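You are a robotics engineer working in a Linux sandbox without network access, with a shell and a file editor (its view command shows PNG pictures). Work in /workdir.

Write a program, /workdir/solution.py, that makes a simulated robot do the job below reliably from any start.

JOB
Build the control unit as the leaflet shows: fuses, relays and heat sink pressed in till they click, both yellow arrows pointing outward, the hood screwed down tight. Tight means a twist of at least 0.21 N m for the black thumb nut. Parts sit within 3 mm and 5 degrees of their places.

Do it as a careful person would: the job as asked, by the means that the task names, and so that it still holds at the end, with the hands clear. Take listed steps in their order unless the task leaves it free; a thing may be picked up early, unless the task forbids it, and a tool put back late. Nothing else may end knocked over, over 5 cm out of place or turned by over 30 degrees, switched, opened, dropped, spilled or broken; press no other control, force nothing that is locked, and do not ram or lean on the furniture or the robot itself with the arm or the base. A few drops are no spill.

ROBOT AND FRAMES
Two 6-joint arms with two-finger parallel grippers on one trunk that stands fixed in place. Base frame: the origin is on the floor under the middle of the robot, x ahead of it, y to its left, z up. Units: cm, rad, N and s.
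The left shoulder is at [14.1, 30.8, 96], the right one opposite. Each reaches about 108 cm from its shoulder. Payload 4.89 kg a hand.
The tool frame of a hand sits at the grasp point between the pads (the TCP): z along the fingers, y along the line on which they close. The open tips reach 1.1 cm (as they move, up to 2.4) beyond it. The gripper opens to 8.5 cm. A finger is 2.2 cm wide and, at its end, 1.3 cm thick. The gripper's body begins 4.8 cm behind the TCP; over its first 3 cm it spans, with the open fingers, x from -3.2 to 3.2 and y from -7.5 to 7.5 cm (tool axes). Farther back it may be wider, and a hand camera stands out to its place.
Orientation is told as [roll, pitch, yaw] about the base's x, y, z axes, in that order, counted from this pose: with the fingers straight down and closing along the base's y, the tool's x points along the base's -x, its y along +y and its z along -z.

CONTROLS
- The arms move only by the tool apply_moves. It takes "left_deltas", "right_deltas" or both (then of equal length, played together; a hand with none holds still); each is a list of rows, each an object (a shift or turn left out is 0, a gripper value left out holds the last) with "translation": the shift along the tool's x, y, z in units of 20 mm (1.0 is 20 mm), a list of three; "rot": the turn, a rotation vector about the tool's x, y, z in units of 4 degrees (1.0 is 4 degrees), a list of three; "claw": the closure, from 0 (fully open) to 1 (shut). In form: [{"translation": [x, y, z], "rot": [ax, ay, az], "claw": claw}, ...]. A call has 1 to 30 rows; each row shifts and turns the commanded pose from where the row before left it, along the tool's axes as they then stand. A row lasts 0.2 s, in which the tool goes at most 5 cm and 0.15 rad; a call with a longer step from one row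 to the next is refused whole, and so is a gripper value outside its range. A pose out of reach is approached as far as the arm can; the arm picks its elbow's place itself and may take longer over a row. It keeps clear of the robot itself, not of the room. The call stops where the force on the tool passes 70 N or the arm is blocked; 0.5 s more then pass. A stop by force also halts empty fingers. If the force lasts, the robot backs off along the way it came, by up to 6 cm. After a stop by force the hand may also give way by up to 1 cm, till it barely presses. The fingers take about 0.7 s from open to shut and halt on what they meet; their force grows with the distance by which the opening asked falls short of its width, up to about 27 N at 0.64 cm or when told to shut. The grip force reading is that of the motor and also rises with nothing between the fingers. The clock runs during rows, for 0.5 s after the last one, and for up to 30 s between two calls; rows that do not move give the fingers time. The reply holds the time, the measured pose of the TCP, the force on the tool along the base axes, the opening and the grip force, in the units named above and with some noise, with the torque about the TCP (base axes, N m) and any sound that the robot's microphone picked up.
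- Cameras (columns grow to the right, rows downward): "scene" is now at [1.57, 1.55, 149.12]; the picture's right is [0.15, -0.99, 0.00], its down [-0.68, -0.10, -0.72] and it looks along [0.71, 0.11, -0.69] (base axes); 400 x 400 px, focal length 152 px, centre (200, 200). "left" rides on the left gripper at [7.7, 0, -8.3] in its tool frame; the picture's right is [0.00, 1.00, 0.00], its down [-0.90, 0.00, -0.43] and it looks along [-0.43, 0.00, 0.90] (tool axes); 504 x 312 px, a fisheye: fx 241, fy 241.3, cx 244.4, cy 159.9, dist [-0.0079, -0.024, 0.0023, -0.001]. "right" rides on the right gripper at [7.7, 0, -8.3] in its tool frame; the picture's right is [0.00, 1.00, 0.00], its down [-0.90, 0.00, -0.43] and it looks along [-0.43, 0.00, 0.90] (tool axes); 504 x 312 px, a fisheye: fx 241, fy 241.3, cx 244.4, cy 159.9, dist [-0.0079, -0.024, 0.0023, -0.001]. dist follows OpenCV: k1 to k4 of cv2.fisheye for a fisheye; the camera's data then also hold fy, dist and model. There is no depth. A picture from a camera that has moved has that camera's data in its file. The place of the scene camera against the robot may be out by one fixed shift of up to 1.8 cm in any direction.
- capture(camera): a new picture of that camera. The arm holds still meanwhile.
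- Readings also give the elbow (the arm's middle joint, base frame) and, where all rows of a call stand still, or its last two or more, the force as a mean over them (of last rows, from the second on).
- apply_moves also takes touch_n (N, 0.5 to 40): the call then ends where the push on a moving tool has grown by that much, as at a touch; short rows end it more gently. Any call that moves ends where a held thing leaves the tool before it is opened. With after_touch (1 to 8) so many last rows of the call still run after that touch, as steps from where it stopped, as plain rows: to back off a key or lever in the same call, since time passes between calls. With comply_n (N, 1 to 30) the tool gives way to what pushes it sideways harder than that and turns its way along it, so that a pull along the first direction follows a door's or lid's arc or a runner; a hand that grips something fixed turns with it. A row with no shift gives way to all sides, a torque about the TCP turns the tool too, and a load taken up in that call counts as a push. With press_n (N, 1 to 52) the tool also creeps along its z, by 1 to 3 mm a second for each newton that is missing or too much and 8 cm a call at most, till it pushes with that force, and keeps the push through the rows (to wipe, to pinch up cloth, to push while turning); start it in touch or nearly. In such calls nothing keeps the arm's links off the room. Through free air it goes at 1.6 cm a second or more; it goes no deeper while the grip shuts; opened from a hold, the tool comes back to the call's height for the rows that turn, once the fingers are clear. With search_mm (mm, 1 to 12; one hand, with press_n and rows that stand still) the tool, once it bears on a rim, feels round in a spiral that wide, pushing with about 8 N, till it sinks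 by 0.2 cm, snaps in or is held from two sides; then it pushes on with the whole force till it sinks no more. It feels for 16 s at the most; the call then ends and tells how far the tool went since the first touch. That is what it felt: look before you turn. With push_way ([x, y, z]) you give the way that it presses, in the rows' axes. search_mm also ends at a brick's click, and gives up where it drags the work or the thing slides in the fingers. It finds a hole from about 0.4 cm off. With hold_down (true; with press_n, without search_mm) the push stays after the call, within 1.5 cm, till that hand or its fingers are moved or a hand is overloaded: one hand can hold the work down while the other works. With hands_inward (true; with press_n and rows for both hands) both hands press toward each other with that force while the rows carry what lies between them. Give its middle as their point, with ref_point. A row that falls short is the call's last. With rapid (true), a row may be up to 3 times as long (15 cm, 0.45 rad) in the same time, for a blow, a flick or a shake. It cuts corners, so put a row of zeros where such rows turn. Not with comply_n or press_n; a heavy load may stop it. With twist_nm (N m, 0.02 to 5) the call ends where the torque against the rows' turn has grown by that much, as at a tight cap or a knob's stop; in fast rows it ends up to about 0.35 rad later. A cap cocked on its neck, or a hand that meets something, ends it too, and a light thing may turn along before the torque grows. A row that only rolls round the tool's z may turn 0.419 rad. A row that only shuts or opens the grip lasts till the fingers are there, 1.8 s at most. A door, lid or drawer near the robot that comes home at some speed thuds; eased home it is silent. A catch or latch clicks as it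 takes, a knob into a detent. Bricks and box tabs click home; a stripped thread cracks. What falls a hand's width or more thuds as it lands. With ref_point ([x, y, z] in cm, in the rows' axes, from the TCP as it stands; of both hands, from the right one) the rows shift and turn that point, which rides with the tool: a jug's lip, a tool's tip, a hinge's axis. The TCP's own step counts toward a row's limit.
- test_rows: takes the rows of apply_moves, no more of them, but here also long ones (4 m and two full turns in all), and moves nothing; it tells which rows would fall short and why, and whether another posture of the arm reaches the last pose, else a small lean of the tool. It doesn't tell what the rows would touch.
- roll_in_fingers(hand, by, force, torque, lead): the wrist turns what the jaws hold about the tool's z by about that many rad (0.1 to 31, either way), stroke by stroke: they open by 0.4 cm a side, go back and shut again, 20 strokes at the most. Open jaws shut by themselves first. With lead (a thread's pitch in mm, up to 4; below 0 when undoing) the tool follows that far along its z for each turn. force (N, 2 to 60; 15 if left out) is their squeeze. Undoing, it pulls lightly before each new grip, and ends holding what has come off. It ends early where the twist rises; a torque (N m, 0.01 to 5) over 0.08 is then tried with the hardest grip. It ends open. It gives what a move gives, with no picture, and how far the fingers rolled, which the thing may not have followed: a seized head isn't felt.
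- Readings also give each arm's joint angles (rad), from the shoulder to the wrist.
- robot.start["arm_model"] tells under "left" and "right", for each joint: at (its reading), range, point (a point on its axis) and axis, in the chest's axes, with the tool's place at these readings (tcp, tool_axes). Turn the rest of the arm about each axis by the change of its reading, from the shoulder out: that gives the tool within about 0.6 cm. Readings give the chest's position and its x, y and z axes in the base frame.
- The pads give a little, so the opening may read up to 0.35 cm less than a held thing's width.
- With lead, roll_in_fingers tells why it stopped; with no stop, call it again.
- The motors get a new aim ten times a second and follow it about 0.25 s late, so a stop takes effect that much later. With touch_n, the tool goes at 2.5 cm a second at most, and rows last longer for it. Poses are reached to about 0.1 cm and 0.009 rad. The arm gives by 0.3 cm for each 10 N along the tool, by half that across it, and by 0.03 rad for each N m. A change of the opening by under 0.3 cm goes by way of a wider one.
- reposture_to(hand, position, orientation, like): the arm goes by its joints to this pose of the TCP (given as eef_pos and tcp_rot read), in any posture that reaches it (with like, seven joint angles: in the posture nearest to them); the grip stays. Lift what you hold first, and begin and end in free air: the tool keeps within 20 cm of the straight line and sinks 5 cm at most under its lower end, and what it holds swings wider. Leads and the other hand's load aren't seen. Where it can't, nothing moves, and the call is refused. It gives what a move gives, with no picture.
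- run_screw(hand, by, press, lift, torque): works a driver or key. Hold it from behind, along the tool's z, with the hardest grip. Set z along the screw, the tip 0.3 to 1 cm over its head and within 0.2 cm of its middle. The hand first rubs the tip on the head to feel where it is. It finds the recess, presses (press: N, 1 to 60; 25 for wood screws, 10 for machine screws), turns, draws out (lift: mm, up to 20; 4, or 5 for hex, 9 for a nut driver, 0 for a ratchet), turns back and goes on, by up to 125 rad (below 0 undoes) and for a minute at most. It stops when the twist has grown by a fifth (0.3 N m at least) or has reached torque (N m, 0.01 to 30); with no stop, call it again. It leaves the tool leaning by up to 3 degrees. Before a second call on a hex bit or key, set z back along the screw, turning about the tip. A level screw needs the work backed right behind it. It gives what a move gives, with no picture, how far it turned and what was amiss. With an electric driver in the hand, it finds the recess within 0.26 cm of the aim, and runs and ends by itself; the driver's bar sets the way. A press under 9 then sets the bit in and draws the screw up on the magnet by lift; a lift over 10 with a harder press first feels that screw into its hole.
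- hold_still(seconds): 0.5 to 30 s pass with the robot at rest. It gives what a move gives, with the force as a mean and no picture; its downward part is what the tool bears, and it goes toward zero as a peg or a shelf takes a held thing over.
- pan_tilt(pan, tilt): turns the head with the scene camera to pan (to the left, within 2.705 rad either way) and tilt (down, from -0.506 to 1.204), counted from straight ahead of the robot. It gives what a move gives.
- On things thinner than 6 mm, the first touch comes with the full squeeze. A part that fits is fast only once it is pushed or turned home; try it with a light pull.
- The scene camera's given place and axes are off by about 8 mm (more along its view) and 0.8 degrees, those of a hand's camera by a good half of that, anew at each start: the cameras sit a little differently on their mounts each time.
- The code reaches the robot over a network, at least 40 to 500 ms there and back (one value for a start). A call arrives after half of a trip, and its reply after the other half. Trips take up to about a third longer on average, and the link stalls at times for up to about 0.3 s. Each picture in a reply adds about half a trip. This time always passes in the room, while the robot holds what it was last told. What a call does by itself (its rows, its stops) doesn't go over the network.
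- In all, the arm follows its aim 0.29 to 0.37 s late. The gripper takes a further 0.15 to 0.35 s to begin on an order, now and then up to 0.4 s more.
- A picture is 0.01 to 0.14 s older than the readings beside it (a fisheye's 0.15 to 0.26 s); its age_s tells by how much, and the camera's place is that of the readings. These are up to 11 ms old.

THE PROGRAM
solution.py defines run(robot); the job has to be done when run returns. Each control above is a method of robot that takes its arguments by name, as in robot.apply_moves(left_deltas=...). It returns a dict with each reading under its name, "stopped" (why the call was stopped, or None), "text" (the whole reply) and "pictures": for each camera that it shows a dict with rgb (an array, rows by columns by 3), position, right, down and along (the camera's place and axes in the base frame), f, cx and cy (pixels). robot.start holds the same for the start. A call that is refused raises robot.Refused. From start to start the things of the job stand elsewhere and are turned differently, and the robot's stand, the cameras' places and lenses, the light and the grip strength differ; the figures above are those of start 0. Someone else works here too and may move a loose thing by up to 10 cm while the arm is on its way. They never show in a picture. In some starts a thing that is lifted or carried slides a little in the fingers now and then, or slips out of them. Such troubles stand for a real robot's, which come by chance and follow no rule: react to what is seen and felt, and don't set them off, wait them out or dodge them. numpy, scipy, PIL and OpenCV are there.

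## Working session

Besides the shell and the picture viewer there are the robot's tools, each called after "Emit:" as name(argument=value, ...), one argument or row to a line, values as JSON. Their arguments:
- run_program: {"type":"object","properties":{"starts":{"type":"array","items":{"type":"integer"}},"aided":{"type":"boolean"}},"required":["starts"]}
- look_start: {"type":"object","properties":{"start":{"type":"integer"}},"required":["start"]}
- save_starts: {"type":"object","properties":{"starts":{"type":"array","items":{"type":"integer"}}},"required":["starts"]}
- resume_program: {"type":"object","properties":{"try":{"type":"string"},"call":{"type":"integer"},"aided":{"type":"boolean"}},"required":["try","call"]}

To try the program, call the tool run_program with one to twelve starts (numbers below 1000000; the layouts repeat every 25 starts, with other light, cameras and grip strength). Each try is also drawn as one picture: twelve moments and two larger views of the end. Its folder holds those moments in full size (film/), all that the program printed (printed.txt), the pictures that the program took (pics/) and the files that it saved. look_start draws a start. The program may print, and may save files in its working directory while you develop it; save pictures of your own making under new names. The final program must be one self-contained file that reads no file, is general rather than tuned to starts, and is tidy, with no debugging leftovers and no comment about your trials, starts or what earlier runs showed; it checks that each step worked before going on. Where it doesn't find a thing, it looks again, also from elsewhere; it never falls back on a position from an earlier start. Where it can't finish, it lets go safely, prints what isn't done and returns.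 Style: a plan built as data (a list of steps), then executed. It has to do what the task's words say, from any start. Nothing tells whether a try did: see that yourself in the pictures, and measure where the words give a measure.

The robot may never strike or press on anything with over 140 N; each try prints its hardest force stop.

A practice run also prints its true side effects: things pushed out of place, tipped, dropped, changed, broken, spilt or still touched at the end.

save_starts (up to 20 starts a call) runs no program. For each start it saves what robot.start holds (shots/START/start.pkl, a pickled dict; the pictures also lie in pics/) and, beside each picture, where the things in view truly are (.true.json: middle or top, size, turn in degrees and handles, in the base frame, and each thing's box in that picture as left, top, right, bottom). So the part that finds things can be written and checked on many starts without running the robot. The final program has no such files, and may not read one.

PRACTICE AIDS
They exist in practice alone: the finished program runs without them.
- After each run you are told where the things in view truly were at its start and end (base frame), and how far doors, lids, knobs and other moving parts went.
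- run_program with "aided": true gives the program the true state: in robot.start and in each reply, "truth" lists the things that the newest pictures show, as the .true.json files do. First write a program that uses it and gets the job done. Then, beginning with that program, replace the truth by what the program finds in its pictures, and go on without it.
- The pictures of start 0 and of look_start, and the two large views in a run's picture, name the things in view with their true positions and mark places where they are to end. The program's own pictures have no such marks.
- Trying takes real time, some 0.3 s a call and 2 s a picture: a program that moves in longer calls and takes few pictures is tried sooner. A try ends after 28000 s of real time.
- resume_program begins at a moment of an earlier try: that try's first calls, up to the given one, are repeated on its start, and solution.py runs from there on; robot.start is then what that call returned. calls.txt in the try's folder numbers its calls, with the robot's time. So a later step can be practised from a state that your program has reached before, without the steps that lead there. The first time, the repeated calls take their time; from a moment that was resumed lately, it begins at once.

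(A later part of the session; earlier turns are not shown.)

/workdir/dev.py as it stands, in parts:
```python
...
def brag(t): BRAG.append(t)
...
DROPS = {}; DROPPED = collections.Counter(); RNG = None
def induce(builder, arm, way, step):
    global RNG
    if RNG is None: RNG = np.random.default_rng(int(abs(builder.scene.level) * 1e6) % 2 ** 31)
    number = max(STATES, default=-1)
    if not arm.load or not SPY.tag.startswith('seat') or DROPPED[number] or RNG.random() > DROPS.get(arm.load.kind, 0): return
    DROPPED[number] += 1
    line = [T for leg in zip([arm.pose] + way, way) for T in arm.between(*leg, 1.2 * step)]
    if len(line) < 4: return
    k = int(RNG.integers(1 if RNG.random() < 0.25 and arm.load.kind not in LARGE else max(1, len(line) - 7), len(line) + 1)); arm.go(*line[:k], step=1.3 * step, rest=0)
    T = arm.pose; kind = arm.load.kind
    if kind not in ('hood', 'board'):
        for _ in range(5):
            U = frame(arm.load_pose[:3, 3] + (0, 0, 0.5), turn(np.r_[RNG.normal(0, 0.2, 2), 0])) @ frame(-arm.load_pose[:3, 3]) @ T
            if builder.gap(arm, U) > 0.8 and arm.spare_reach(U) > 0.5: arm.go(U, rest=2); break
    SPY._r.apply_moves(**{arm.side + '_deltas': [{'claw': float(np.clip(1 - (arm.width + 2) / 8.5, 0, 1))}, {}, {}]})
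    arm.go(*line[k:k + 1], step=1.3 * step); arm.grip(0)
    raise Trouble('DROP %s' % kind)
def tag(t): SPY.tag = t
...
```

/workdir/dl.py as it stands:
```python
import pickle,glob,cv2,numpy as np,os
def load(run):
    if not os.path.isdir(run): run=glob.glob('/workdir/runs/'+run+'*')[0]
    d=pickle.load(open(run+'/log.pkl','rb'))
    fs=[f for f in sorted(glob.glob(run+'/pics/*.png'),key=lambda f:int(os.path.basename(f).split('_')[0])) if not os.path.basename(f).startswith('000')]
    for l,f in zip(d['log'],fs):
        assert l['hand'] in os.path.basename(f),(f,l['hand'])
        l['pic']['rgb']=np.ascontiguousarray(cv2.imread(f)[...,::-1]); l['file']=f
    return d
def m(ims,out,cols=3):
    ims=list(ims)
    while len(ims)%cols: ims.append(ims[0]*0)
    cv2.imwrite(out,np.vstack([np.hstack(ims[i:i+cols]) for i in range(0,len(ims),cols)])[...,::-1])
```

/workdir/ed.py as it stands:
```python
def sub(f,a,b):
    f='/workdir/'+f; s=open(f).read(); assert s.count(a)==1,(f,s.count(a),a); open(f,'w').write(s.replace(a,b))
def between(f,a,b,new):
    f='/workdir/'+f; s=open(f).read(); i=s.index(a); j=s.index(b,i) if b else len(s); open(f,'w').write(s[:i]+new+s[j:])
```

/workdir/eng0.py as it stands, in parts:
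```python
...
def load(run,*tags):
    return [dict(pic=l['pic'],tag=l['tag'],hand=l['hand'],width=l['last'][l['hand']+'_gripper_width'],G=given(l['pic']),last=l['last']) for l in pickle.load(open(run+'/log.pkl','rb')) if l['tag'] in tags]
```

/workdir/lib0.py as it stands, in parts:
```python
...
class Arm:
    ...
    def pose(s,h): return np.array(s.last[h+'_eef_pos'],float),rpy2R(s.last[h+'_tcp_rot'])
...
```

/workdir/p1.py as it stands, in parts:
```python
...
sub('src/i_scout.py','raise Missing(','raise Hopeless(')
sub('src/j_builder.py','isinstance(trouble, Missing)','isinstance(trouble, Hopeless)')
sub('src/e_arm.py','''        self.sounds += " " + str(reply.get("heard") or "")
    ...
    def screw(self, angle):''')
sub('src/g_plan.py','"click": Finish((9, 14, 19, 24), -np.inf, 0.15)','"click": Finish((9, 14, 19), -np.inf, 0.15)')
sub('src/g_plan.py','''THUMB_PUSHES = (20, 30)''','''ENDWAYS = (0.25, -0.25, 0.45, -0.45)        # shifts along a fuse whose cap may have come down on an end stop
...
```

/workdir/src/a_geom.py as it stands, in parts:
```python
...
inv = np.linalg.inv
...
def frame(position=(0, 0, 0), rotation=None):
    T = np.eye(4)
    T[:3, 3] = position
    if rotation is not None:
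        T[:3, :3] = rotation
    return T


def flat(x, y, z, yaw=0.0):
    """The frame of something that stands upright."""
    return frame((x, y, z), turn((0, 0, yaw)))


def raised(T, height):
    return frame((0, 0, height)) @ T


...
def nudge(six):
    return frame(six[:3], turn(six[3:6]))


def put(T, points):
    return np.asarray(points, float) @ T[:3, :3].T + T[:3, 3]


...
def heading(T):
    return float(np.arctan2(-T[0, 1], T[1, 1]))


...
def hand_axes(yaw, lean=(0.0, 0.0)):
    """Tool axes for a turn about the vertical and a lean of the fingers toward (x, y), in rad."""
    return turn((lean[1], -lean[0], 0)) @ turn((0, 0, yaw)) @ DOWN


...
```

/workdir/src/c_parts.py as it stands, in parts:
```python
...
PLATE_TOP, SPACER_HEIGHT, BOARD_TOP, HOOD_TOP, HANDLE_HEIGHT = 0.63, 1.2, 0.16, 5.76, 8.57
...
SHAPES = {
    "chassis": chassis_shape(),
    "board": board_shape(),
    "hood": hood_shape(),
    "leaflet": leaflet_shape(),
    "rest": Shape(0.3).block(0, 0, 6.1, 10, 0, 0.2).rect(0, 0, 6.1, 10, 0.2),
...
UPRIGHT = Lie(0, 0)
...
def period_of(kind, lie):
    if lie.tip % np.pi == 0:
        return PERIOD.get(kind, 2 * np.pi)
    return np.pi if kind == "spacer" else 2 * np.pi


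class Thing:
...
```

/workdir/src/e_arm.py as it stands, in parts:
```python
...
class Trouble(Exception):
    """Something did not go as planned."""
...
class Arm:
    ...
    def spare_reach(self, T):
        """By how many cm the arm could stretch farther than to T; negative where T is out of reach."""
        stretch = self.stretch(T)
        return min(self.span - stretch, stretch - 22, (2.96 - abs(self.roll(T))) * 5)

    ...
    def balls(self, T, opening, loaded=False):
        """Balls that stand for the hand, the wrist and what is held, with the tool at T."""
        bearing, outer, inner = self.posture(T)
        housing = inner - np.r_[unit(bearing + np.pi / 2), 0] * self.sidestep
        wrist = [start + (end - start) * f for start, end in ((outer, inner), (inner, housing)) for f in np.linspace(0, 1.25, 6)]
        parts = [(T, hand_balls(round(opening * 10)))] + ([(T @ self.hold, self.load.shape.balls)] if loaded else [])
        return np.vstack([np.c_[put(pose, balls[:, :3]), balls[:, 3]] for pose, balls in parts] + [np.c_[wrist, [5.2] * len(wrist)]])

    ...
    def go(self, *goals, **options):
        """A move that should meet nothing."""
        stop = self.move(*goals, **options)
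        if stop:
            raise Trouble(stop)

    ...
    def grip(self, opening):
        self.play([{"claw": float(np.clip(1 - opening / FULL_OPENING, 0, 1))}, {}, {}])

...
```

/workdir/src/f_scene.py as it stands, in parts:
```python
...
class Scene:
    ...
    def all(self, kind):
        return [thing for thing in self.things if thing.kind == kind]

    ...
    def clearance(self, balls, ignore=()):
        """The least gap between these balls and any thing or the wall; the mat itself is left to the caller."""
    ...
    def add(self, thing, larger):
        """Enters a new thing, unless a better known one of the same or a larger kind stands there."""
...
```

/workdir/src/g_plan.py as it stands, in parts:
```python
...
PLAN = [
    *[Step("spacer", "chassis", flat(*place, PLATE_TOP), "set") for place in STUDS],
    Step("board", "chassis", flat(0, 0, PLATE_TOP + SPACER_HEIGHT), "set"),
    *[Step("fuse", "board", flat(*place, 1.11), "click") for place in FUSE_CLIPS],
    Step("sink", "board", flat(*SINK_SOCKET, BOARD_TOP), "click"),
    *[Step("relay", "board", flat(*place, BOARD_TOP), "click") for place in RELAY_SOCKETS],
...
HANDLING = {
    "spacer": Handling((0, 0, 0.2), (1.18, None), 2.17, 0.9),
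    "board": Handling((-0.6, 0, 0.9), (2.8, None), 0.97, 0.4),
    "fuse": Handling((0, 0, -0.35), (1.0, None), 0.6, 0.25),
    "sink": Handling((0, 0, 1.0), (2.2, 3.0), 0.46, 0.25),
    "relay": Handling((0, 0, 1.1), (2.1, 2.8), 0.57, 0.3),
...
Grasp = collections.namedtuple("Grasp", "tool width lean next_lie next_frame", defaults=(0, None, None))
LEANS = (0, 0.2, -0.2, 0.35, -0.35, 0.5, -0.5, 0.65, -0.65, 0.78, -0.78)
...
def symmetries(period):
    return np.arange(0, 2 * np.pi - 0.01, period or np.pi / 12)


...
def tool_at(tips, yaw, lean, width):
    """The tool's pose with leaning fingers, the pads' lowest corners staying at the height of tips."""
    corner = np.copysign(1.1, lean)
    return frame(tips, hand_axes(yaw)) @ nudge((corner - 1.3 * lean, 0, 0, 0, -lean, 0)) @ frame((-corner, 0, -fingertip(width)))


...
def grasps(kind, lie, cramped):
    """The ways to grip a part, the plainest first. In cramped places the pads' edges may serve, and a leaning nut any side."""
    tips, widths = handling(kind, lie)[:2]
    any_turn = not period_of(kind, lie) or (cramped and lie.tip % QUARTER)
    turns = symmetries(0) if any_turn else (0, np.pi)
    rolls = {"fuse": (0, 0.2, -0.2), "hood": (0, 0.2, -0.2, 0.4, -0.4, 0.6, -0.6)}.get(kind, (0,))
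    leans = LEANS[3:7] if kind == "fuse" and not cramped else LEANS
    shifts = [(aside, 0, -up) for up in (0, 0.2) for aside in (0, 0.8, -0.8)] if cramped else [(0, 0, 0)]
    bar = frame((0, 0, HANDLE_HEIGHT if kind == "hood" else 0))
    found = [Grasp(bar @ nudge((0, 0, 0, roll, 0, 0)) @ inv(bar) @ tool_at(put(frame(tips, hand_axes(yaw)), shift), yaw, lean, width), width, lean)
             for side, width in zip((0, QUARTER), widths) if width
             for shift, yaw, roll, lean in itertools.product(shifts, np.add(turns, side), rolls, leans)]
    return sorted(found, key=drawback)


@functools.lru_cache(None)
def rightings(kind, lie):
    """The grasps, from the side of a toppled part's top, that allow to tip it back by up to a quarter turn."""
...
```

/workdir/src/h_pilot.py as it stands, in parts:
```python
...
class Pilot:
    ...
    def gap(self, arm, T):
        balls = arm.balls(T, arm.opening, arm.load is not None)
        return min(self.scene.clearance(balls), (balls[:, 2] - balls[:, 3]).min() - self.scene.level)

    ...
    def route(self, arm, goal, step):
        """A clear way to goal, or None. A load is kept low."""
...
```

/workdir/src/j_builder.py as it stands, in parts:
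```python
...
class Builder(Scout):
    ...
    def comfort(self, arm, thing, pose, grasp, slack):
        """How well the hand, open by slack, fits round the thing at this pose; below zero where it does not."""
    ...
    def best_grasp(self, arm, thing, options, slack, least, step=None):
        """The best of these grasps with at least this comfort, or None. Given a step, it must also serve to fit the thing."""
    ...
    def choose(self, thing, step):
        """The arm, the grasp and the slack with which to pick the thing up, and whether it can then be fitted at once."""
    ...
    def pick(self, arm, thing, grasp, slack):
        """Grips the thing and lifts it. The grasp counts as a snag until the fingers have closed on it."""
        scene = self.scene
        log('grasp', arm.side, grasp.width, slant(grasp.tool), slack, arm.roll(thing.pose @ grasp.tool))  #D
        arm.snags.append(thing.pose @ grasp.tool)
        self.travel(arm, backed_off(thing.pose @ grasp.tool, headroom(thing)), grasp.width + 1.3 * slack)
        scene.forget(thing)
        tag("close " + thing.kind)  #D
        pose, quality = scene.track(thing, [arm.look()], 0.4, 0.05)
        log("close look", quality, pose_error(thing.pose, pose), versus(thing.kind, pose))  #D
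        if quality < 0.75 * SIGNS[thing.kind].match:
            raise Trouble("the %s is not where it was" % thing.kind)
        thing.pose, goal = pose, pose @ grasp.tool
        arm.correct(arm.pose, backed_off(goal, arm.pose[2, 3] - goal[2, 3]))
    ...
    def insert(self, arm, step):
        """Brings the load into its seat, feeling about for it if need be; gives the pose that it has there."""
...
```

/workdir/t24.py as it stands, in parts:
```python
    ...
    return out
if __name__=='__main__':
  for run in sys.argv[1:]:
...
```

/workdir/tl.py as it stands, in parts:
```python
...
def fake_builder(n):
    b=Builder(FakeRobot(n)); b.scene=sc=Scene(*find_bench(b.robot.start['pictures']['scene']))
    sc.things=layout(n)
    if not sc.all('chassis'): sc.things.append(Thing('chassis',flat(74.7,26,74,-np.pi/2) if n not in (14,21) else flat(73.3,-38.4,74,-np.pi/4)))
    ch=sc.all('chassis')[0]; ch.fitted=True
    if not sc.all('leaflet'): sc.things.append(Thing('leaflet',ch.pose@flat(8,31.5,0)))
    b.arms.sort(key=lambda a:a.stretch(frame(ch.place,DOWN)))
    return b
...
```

View /workdir/runs/028_start172/film.png

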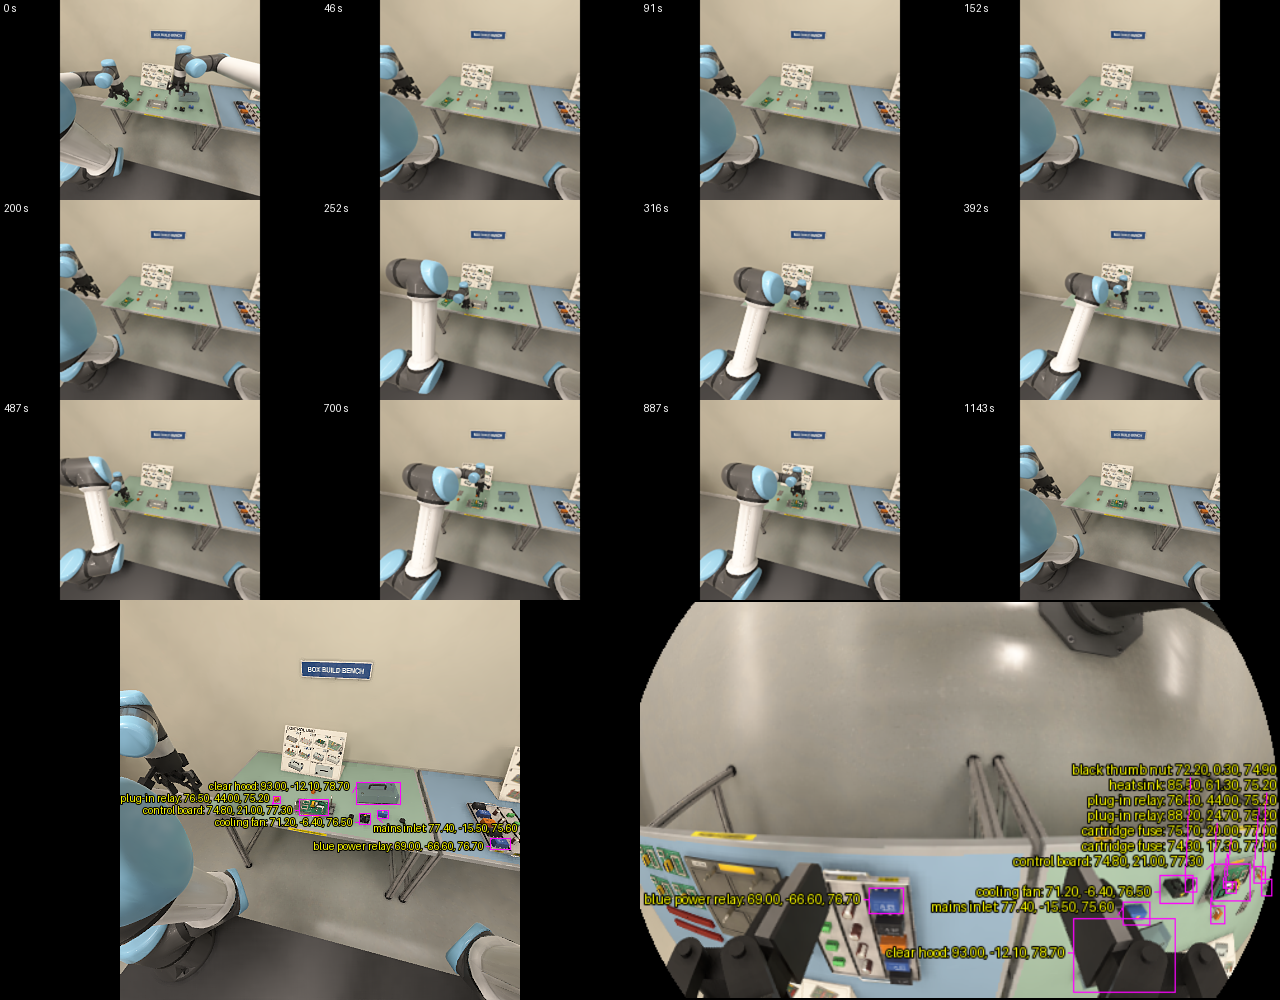

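```bash
cd /workdir; ls runs/028_start172 runs/028_start172/film; ls runs/028_start172/pics | tail -n 130 | grep png | tr '\n' ' '; grep -n -i "left the tool\|slip" runs/028_start1*/calls.txt | cut -c1-220; sed -n 195,250p runs/028_start172/calls.txt | cut -c1-200
```

```text
runs/028_start172:
calls.txt
film
film.png
pics
printed.txt
solution.py

runs/028_start172/film:
00_0s.png
01_46s.png
02_91s.png
03_152s.png
04_200s.png
05_252s.png
06_316s.png
07_392s.png
08_487s.png
09_700s.png
10_887s.png
11_1143s.png
199_left.png 205_left.png 212_left.png 216_left.png 221_left.png 223_left.png 225_left.png 234_left.png 236_left.png 239_left.png 245_left.png 248_left.png 250_left.png 252_left.png 255_left.png 261_left.png 263_left.png 266_left.png 272_left.png 275_left.png 284_left.png 287_left.png 292_left.png 300_left.png 302_left.png 304_left.png 307_left.png 309_left.png 311_left.png 316_left.png 319_left.png 321_left.png 324_left.png 326_left.png 328_left.png 333_left.png 335_left.png 338_left.png 340_left.png 342_left.png 344_left.png 350_left.png 352_left.png 354_left.png 357_left.png 359_left.png 361_left.png 366_left.png 368_left.png 370_left.png 373_left.png 375_left.png 377_left.png 382_left.png 384_left.png 386_left.png 389_left.png 391_left.png 393_left.png 398_left.png 400_left.png 402_left.png 405_left.png 407_left.png 409_left.png 195 461.4 s apply_moves
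196 464.8 s apply_moves
197 467.4 s apply_moves
198 469.0 s apply_moves
199 471.4 s apply_moves
200 473.7 s apply_moves
201 474.1 s capture
202 477.8 s apply_moves
203 478.2 s capture
204 481.1 s apply_moves
205 484.4 s apply_moves
206 484.8 s capture
207 487.0 s apply_moves
208 489.6 s apply_moves
209 491.7 s apply_moves
210 493.8 s apply_moves
211 494.1 s capture
212 503.4 s apply_moves
213 505.0 s apply_moves
214 505.3 s capture
215 507.8 s apply_moves
216 508.1 s capture
217 510.7 s apply_moves
218 511.0 s capture
219 513.6 s apply_moves
220 513.9 s capture
221 517.6 s apply_moves
222 519.4 s apply_moves
223 521.2 s apply_moves
224 523.2 s apply_moves
225 525.6 s apply_moves
226 525.9 s capture
227 530.8 s apply_moves
228 531.1 s capture
229 535.0 s apply_moves
230 539.4 s apply_moves
231 539.7 s capture
232 541.6 s apply_moves
233 543.8 s apply_moves
234 546.0 s apply_moves
235 548.0 s apply_moves
236 548.3 s capture
237 556.0 s apply_moves
238 557.6 s apply_moves
239 557.9 s capture
240 560.4 s apply_moves
241 563.8 s apply_moves
242 567.2 s apply_moves
243 569.6 s apply_moves
244 571.1 s apply_moves
245 576.2 s apply_moves
246 578.6 s apply_moves
247 578.9 s capture
248 583.0 s apply_moves
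249 587.5 s apply_moves
250 587.9 s capture
```

```bash
cd /workdir && python - <<'EOF'
import cv2,numpy as np
ims=[]
for n in (261,263,266,272,275,284,287,292,300,307,309,311,316,319,324,405,407,409):
    im=cv2.imread('runs/028_start172/pics/%03d_left.png'%n); h=100;S=300;f=S/(2*h)
    im=cv2.warpAffine(im,np.array([[f,0,S/2-f*246],[0,f,S/2-f*165]]),(S,S),flags=cv2.INTER_CUBIC); cv2.putText(im,str(n),(4,16),0,0.55,(0,0,255),2); ims.append(im)
cv2.imwrite('/tmp/a.png',np.vstack([np.hstack(ims[i:i+6]) for i in (0,6,12)]))
EOF
sed -n 250,300p runs/028_start172/calls.txt | tr '\n' ';'
```

```text
250 587.9 s capture;251 589.9 s apply_moves;252 592.0 s apply_moves;253 594.0 s apply_moves;254 596.0 s apply_moves;255 596.3 s capture;256 603.8 s apply_moves;257 605.1 s apply_moves;258 607.1 s apply_moves;259 610.8 s apply_moves;260 614.9 s apply_moves;261 617.3 s apply_moves;262 617.6 s capture;263 621.8 s apply_moves;264 622.1 s capture;265 628.8 s apply_moves;266 629.1 s capture;267 663.2 s apply_moves;268 663.6 s capture;269 667.8 s apply_moves;270 668.1 s capture;271 674.7 s apply_moves;272 675.0 s capture;273 686.2 s apply_moves;274 687.8 s apply_moves;275 691.6 s apply_moves;276 695.7 s apply_moves;277 696.0 s capture;278 700.2 s apply_moves;279 700.6 s capture;280 707.2 s apply_moves;281 707.5 s capture;282 740.0 s apply_moves;283 740.3 s capture;284 744.5 s apply_moves;285 744.8 s capture;286 751.5 s apply_moves;287 751.8 s capture;288 763.6 s apply_moves;289 765.2 s apply_moves;290 769.0 s apply_moves;291 773.1 s apply_moves;292 773.4 s capture;293 777.6 s apply_moves;294 777.9 s capture;295 784.5 s apply_moves;296 784.8 s capture;297 811.1 s apply_moves;298 811.5 s capture;299 815.7 s apply_moves;300 816.0 s capture;
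```

View /tmp/a.png

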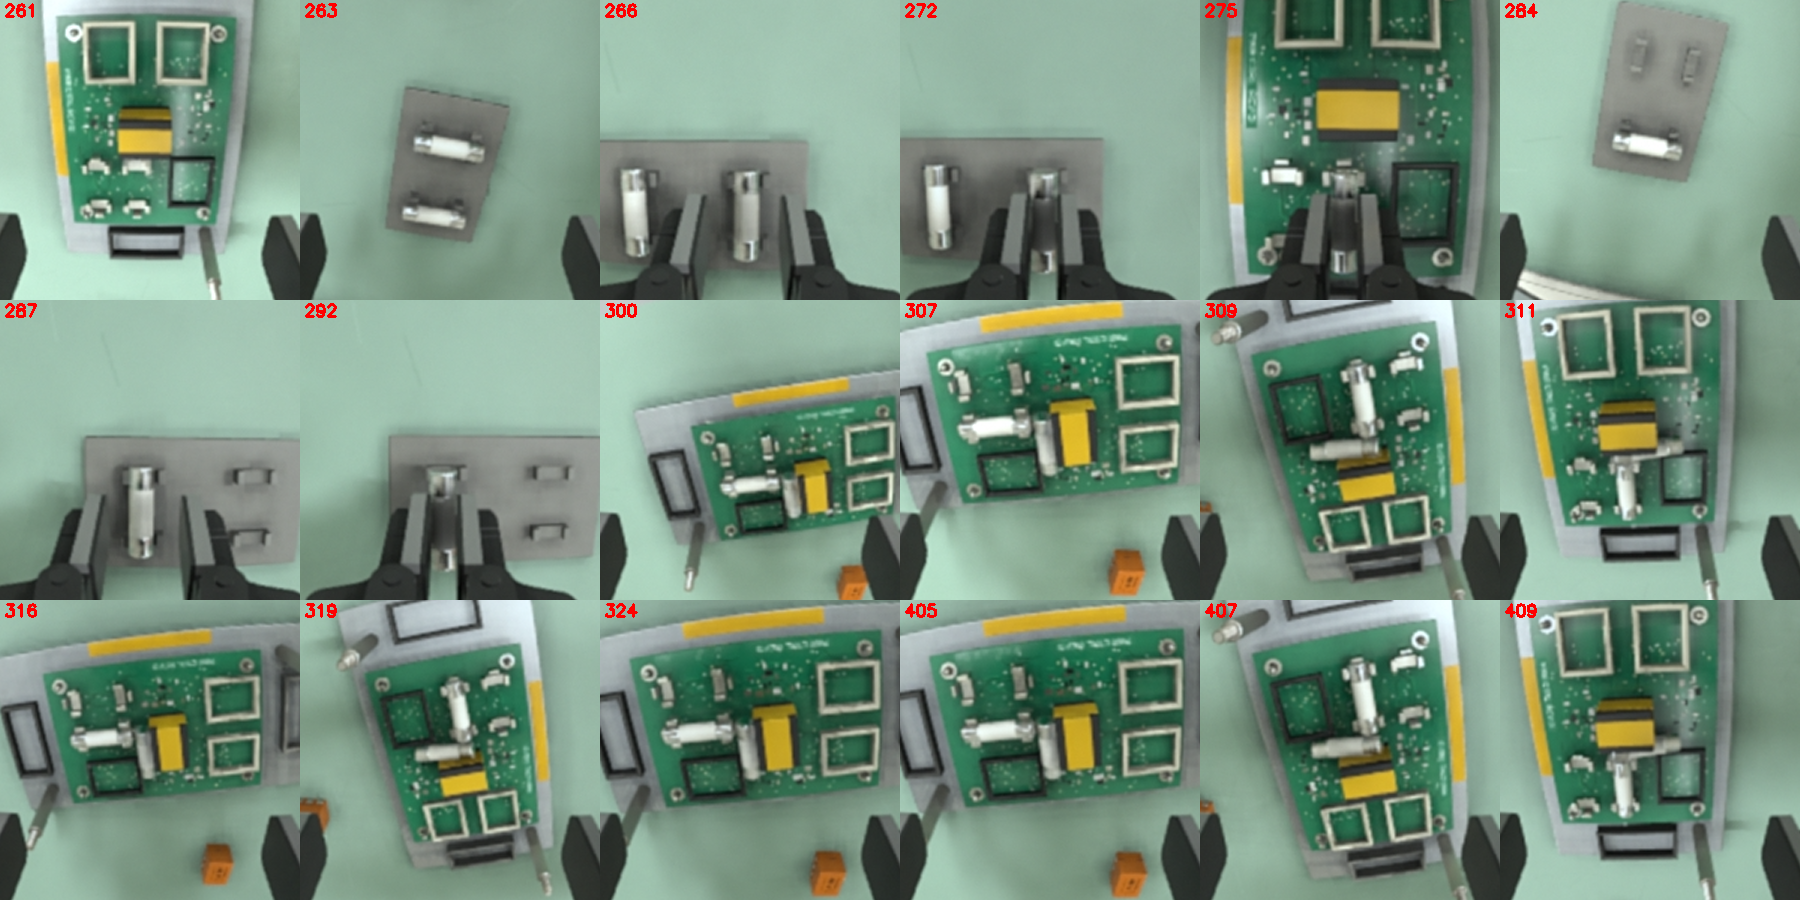

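```bash
cd /workdir && cat > t28.py <<'EOF'
from tl import *
b=fake_builder(22); sc=b.scene
for a in b.arms: a.calibrated=True
ch=sc.all('chassis')[0]; sc.level=74
sc.things=[t for t in sc.things if t.kind in('chassis','leaflet')]
def fit(k,T): t=Thing(k,T); t.fitted=True; sc.things.append(t); return t
bd=fit('board',ch.pose@PLAN[4].seat); fit('fuse',bd.pose@PLAN[5].seat@frame((0,0,-0.1)))
def opts(widths,asides,ups):
    tips=HANDLING['fuse'].tips
    shifts=[(a,0,-u) for u in ups for a in asides]
    return sorted([Grasp(nudge((0,0,0,roll,0,0))@tool_at(put(frame(tips,hand_axes(yaw)),shift),yaw,lean,width),width,lean)
      for side,width in zip((0,QUARTER),widths) if width for shift,yaw,roll,lean in itertools.product(shifts,np.add((0,np.pi),side),(0,0.2,-0.2),LEANS)],key=drawback)
S={'now':opts((1.0,None),(0,.8,-.8),(0,.2)),'end':opts((1.0,None),(1.4,-1.4,2,-2),(0,.2)),'long':opts((None,3.8),(0,.8,-.8),(0,.2,.4))}
def test(T):
    t=Thing('fuse',T); out={}
    for k,o in S.items():
        g=b.best_grasp(b.arms[0],t,o,0.5,0); out[k]=None if g is None else round(b.comfort(b.arms[0],t,T,g,0.5),2)
        if k=='now' and g is not None: break
    return out
if __name__=='__main__':
  print(test(bd.pose@flat(1.0,0.9,0.66,QUARTER)))
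  rng=np.random.default_rng(int(sys.argv[1])); n=0; t0=time.time()
  while time.time()-t0<200:
    T=bd.pose@flat(rng.uniform(-7,7),rng.uniform(-5,5),0.67,rng.uniform(0,np.pi)); t=Thing('fuse',T)
    P=put(T,t.shape.balls[:,:3])
    if sc.clearance(np.c_[P,t.shape.balls[:,3]])<-0.02: continue
    n+=1; r=test(T); print(put(inv(bd.pose),t.place)[:2].round(1),round(np.degrees(heading(inv(bd.pose)@T))),r,flush=True)
EOF
(timeout 300 python t28.py 1 > /tmp/o1.txt 2>&1 & timeout 300 python t28.py 2 > /tmp/o2.txt 2>&1; wait); cat /tmp/o1.txt /tmp/o2.txt | wc -l;  cat /tmp/o1.txt /tmp/o2.txt | grep "'now': None" | sed 's/np.float64//g' | head -70;  cat /tmp/o1.txt /tmp/o2.txt | grep -c "'now': None"
```

```text
660
{'now': None, 'end': (0.17), 'long': (0.09)}
[-0.2 -2.9] 24 {'now': None, 'end': (0.16), 'long': (0.25)}
[-0.9 -3.2] 7 {'now': None, 'end': (0.16), 'long': (0.26)}
[-2.3  1.5] 93 {'now': None, 'end': (0.14), 'long': (0.21)}
[-1.  -2.7] 3 {'now': None, 'end': (0.15), 'long': (0.26)}
[-1.7 -2.3] 123 {'now': None, 'end': (0.54), 'long': (0.55)}
[-2.4  0.4] 83 {'now': None, 'end': None, 'long': (0.57)}
[ 4.  -3.2] 88 {'now': None, 'end': (0.42), 'long': None}
[-1.   2.7] 179 {'now': None, 'end': (0.15), 'long': (0.57)}
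[-0.8  3.1] 172 {'now': None, 'end': (0.15), 'long': (0.57)}
[-0.6  2.9] 1 {'now': None, 'end': (0.09), 'long': (0.57)}
[-0.1 -2.4] 26 {'now': None, 'end': (0.23), 'long': (0.09)}
[-0.6  3.3] 4 {'now': None, 'end': (0.06), 'long': (0.57)}
[-1.   2.8] 172 {'now': None, 'end': (0.05), 'long': (0.57)}
[-1.1  2. ] 179 {'now': None, 'end': (0.1), 'long': (0.57)}
[-0.8  2.7] 172 {'now': None, 'end': (0.09), 'long': (0.57)}
[-0.4 -2.6] 152 {'now': None, 'end': (0.09), 'long': (0.25)}
[-2.5 -1. ] 96 {'now': None, 'end': (0.31), 'long': (0.53)}
[-1.3 -3. ] 167 {'now': None, 'end': (0.12), 'long': (0.26)}
[ 3.6 -3.2] 105 {'now': None, 'end': (0.22), 'long': None}
[-2.4 -0.2] 82 {'now': None, 'end': None, 'long': (0.53)}
[-1.   2.7] 163 {'now': None, 'end': (0.28), 'long': (0.57)}
[-1.4 -2.4] 149 {'now': None, 'end': (0.08), 'long': (0.56)}
[-0.7  2.6] 153 {'now': None, 'end': (0.14), 'long': (0.56)}
{'now': None, 'end': (0.17), 'long': (0.09)}
[-0.9 -2.8] 161 {'now': None, 'end': (0.08), 'long': (0.26)}
[-0.5 -2.6] 30 {'now': None, 'end': (0.17), 'long': (0.15)}
[6.8 4.3] 84 {'now': None, 'end': (0.09), 'long': (0.86)}
[-0.7  2.6] 155 {'now': None, 'end': (0.16), 'long': (0.56)}
[-2.3  1.3] 73 {'now': None, 'end': (0.19), 'long': (0.53)}
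[-0.4 -2.1] 12 {'now': None, 'end': None, 'long': (0.25)}
[-2.4  0.4] 83 {'now': None, 'end': None, 'long': (0.53)}
[-1.1  2.8] 174 {'now': None, 'end': (0.06), 'long': (0.57)}
[-0.8 -2.8] 19 {'now': None, 'end': (0.13), 'long': (0.25)}
[-0.8 -2.1] 10 {'now': None, 'end': (0.16), 'long': (0.26)}
[-1.7  2.3] 48 {'now': None, 'end': (0.26), 'long': (0.55)}
[-1.   2.5] 31 {'now': None, 'end': (0.07), 'long': (0.56)}
[-0.9  2.4] 20 {'now': None, 'end': (0.13), 'long': (0.56)}
[-1.3  2.5] 29 {'now': None, 'end': (0.07), 'long': (0.56)}
[6.9 4.1] 111 {'now': None, 'end': (0.17), 'long': (0.96)}
[-1.   2.6] 152 {'now': None, 'end': (0.34), 'long': (0.45)}
[-0.  -2.4] 9 {'now': None, 'end': None, 'long': (0.26)}
[-0.3 -2.2] 14 {'now': None, 'end': None, 'long': (0.25)}
[-2.5  0.7] 96 {'now': None, 'end': (0.16), 'long': (0.21)}
44
```

```bash
cd /workdir && python - <<'EOF'
import sys; sys.path.insert(0,'/workdir')
from ed import *
between('src/g_plan.py','''    any_turn = not''','''    return sorted(found, key=drawback)


@functools.lru_cache(None)
def rightings''','''    any_turn = not period_of(kind, lie) or (cramped and lie.tip % QUARTER)
    turns = symmetries(0) if any_turn else (0, np.pi)
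    rolls = {"fuse": (0, 0.2, -0.2), "hood": (0, 0.2, -0.2, 0.4, -0.4, 0.6, -0.6)}.get(kind, (0,))
    leans = LEANS[3:7] if kind == "fuse" and not cramped else LEANS
    asides, ups = ((0, 0.8, -0.8), (0, 0.2)) if cramped else ((0,), (0,))
    sides = [(side, width, asides) for side, width in zip((0, QUARTER), widths) if width]
    if kind == "fuse" and cramped:
        sides += [(0, widths[0], (1.5, -1.5)), (QUARTER, 2 * SHAPES[kind].extent[0], asides)]        # by one cap, or end to end
    bar, found = frame((0, 0, HANDLE_HEIGHT if kind == "hood" else 0)), []
    for side, width, shifts in sides:
        for up, aside, yaw, roll, lean in itertools.product(ups, shifts, np.add(turns, side), rolls, leans):
            tool = tool_at(put(frame(tips, hand_axes(yaw)), (aside, 0, -up)), yaw, lean, width)
            found.append(Grasp(bar @ nudge((0, 0, 0, roll, 0, 0)) @ inv(bar) @ tool, width, lean))
''')
sub('dev.py','''    if not arm.load or not SPY.tag.startswith('seat') or DROPPED''','''    if arm.load and arm.load.kind == 'fuse' and SPY.tag.startswith('seat') and DROPS.get('at') and not DROPPED[number] and number - 5 < len(DROPS['at']) and DROPS['at'][number - 5]:
        DROPPED[number] += 1; x, y, a = DROPS['at'][number - 5]; bd = builder.scene.all('board')[0].pose
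        goals = [bd @ flat(x, y, z, np.radians(a + k)) @ inv(arm.hold) for z in np.arange(1.4, 6, 0.3) for k in (0, 180)]
        goal = next(T for T in goals if arm.spare_reach(T) > 1 and builder.gap(arm, T) > 0.35)
        arm.go(*builder.route(arm, goal, step), step=1.2 * step, rest=3)
        SPY._r.apply_moves(**{arm.side + '_deltas': [{'claw': float(np.clip(1 - (arm.width + 0.4) / 8.5, 0, 1))}, {}, {}]})
        arm.go(raised(arm.pose, 3)); arm.grip(0)
        raise Trouble('DROP fuse')
    if not arm.load or not SPY.tag.startswith('seat') or DROPPED''')
sub('src/j_builder.py','''        arm.snags.append(thing.pose @ grasp.tool)
''','''        if thing.kind == 'fuse': brag("G(w%.1f o%.1f l%.1f c%.2f)" % (grasp.width, grasp.tool[0, 3], grasp.lean, self.comfort(arm, thing, thing.pose, grasp, slack)))  #D
        arm.snags.append(thing.pose @ grasp.tool)
''')
open('exp.txt','w').write('''{n: dict(stop=7, drops=dict(at=at)) for n,at in {
155:[None,(1.05,0.9,90)], 157:[None,(1.05,1.3,90)], 159:[None,(1.05,0.9,90)], 161:[None,(-2.35,0.4,90)], 163:[None,(-0.8,2.2,0)], 166:[None,(-0.5,-2.2,0)], 165:[None,(-0.8,2.8,170)]}.items()}''')
EOF
cat > /tmp/t29.py <<'EOF'
import sys; sys.path.insert(0,'/workdir')
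from t28 import *
print(SHAPES['fuse'].extent, len(grasps('fuse',UPRIGHT,True)), len(grasps('fuse',UPRIGHT,False)))
for p in [(1.0,0.9,90),(-2.35,0.4,90),(-0.8,2.2,0),(-0.5,-2.2,0),(-0.8,2.8,170)]:
    t=Thing('fuse',bd.pose@flat(p[0],p[1],0.66,np.radians(p[2]))); sc.things.append(t); t0=time.time()
    a,g,slack,ready=b.choose(t,PLAN[6]); print(p,a.side,g.width,g.tool[:3,3],g.lean,slack,ready,b.comfort(a,t,t.pose,g,slack),time.time()-t0); sc.things.remove(t)
EOF
timeout 200 python /tmp/t29.py; python build.py wall=1900 exp=exp.txt
```

```text
[1.9 0.5 0.5] 1056 24
(1.0, 0.9, 90) left 1.0 [1.5   0.457 2.254] 0 0.5 False 0.09281339425880285 10.877033472061157
(-2.35, 0.4, 90) left 3.8 [-0.    -1.031  2.155] 0.2 1.2 False 0.6884113264917091 0.34528064727783203
(-0.8, 2.2, 0) left 3.8 [0.    0.537 2.473] -0.2 1.2 False 0.4778764043615885 0.5514142513275146
(-0.5, -2.2, 0) left 3.8 [-0.    -0.882  2.618] 0.5 0.5 False 0.10006312175626014 11.828743934631348
(-0.8, 2.8, 170) left 3.8 [-0.    -0.537  2.473] -0.2 1.2 False 0.4783113466863639 0.5469133853912354
155 [-0.2, -0.1, 0.4, 0.3, 0.2, 0.8, 49, 36, 99, 56, -4, 104]
157 [-0.5, -0.4, 0.5, 0.3, 0.1, 0.7, 42, 46, 105, 56, -2, 104]
159 [0.5, 0.4, -0.2, 0.0, -0.2, 0.8, 56, 1, 101, 56, -40, 104]
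161 [0.4, 0.3, -0.4, -0.1, -0.1, 0.9, 56, 5, 105, 54, -47, 107]
163 [-0.4, -0.2, 0.5, 0.4, 0.1, 0.6, 47, 44, 98, 56, 0, 102]
166 [0.5, 0.4, -0.6, 0.0, -0.4, 0.8, 56, -1, 104, 52, -57, 98]
165 [-0.3, 0.0, 0.4, 0.3, 0.2, 0.6, 56, 41, 105, 56, -5, 104]
2168 lines
```

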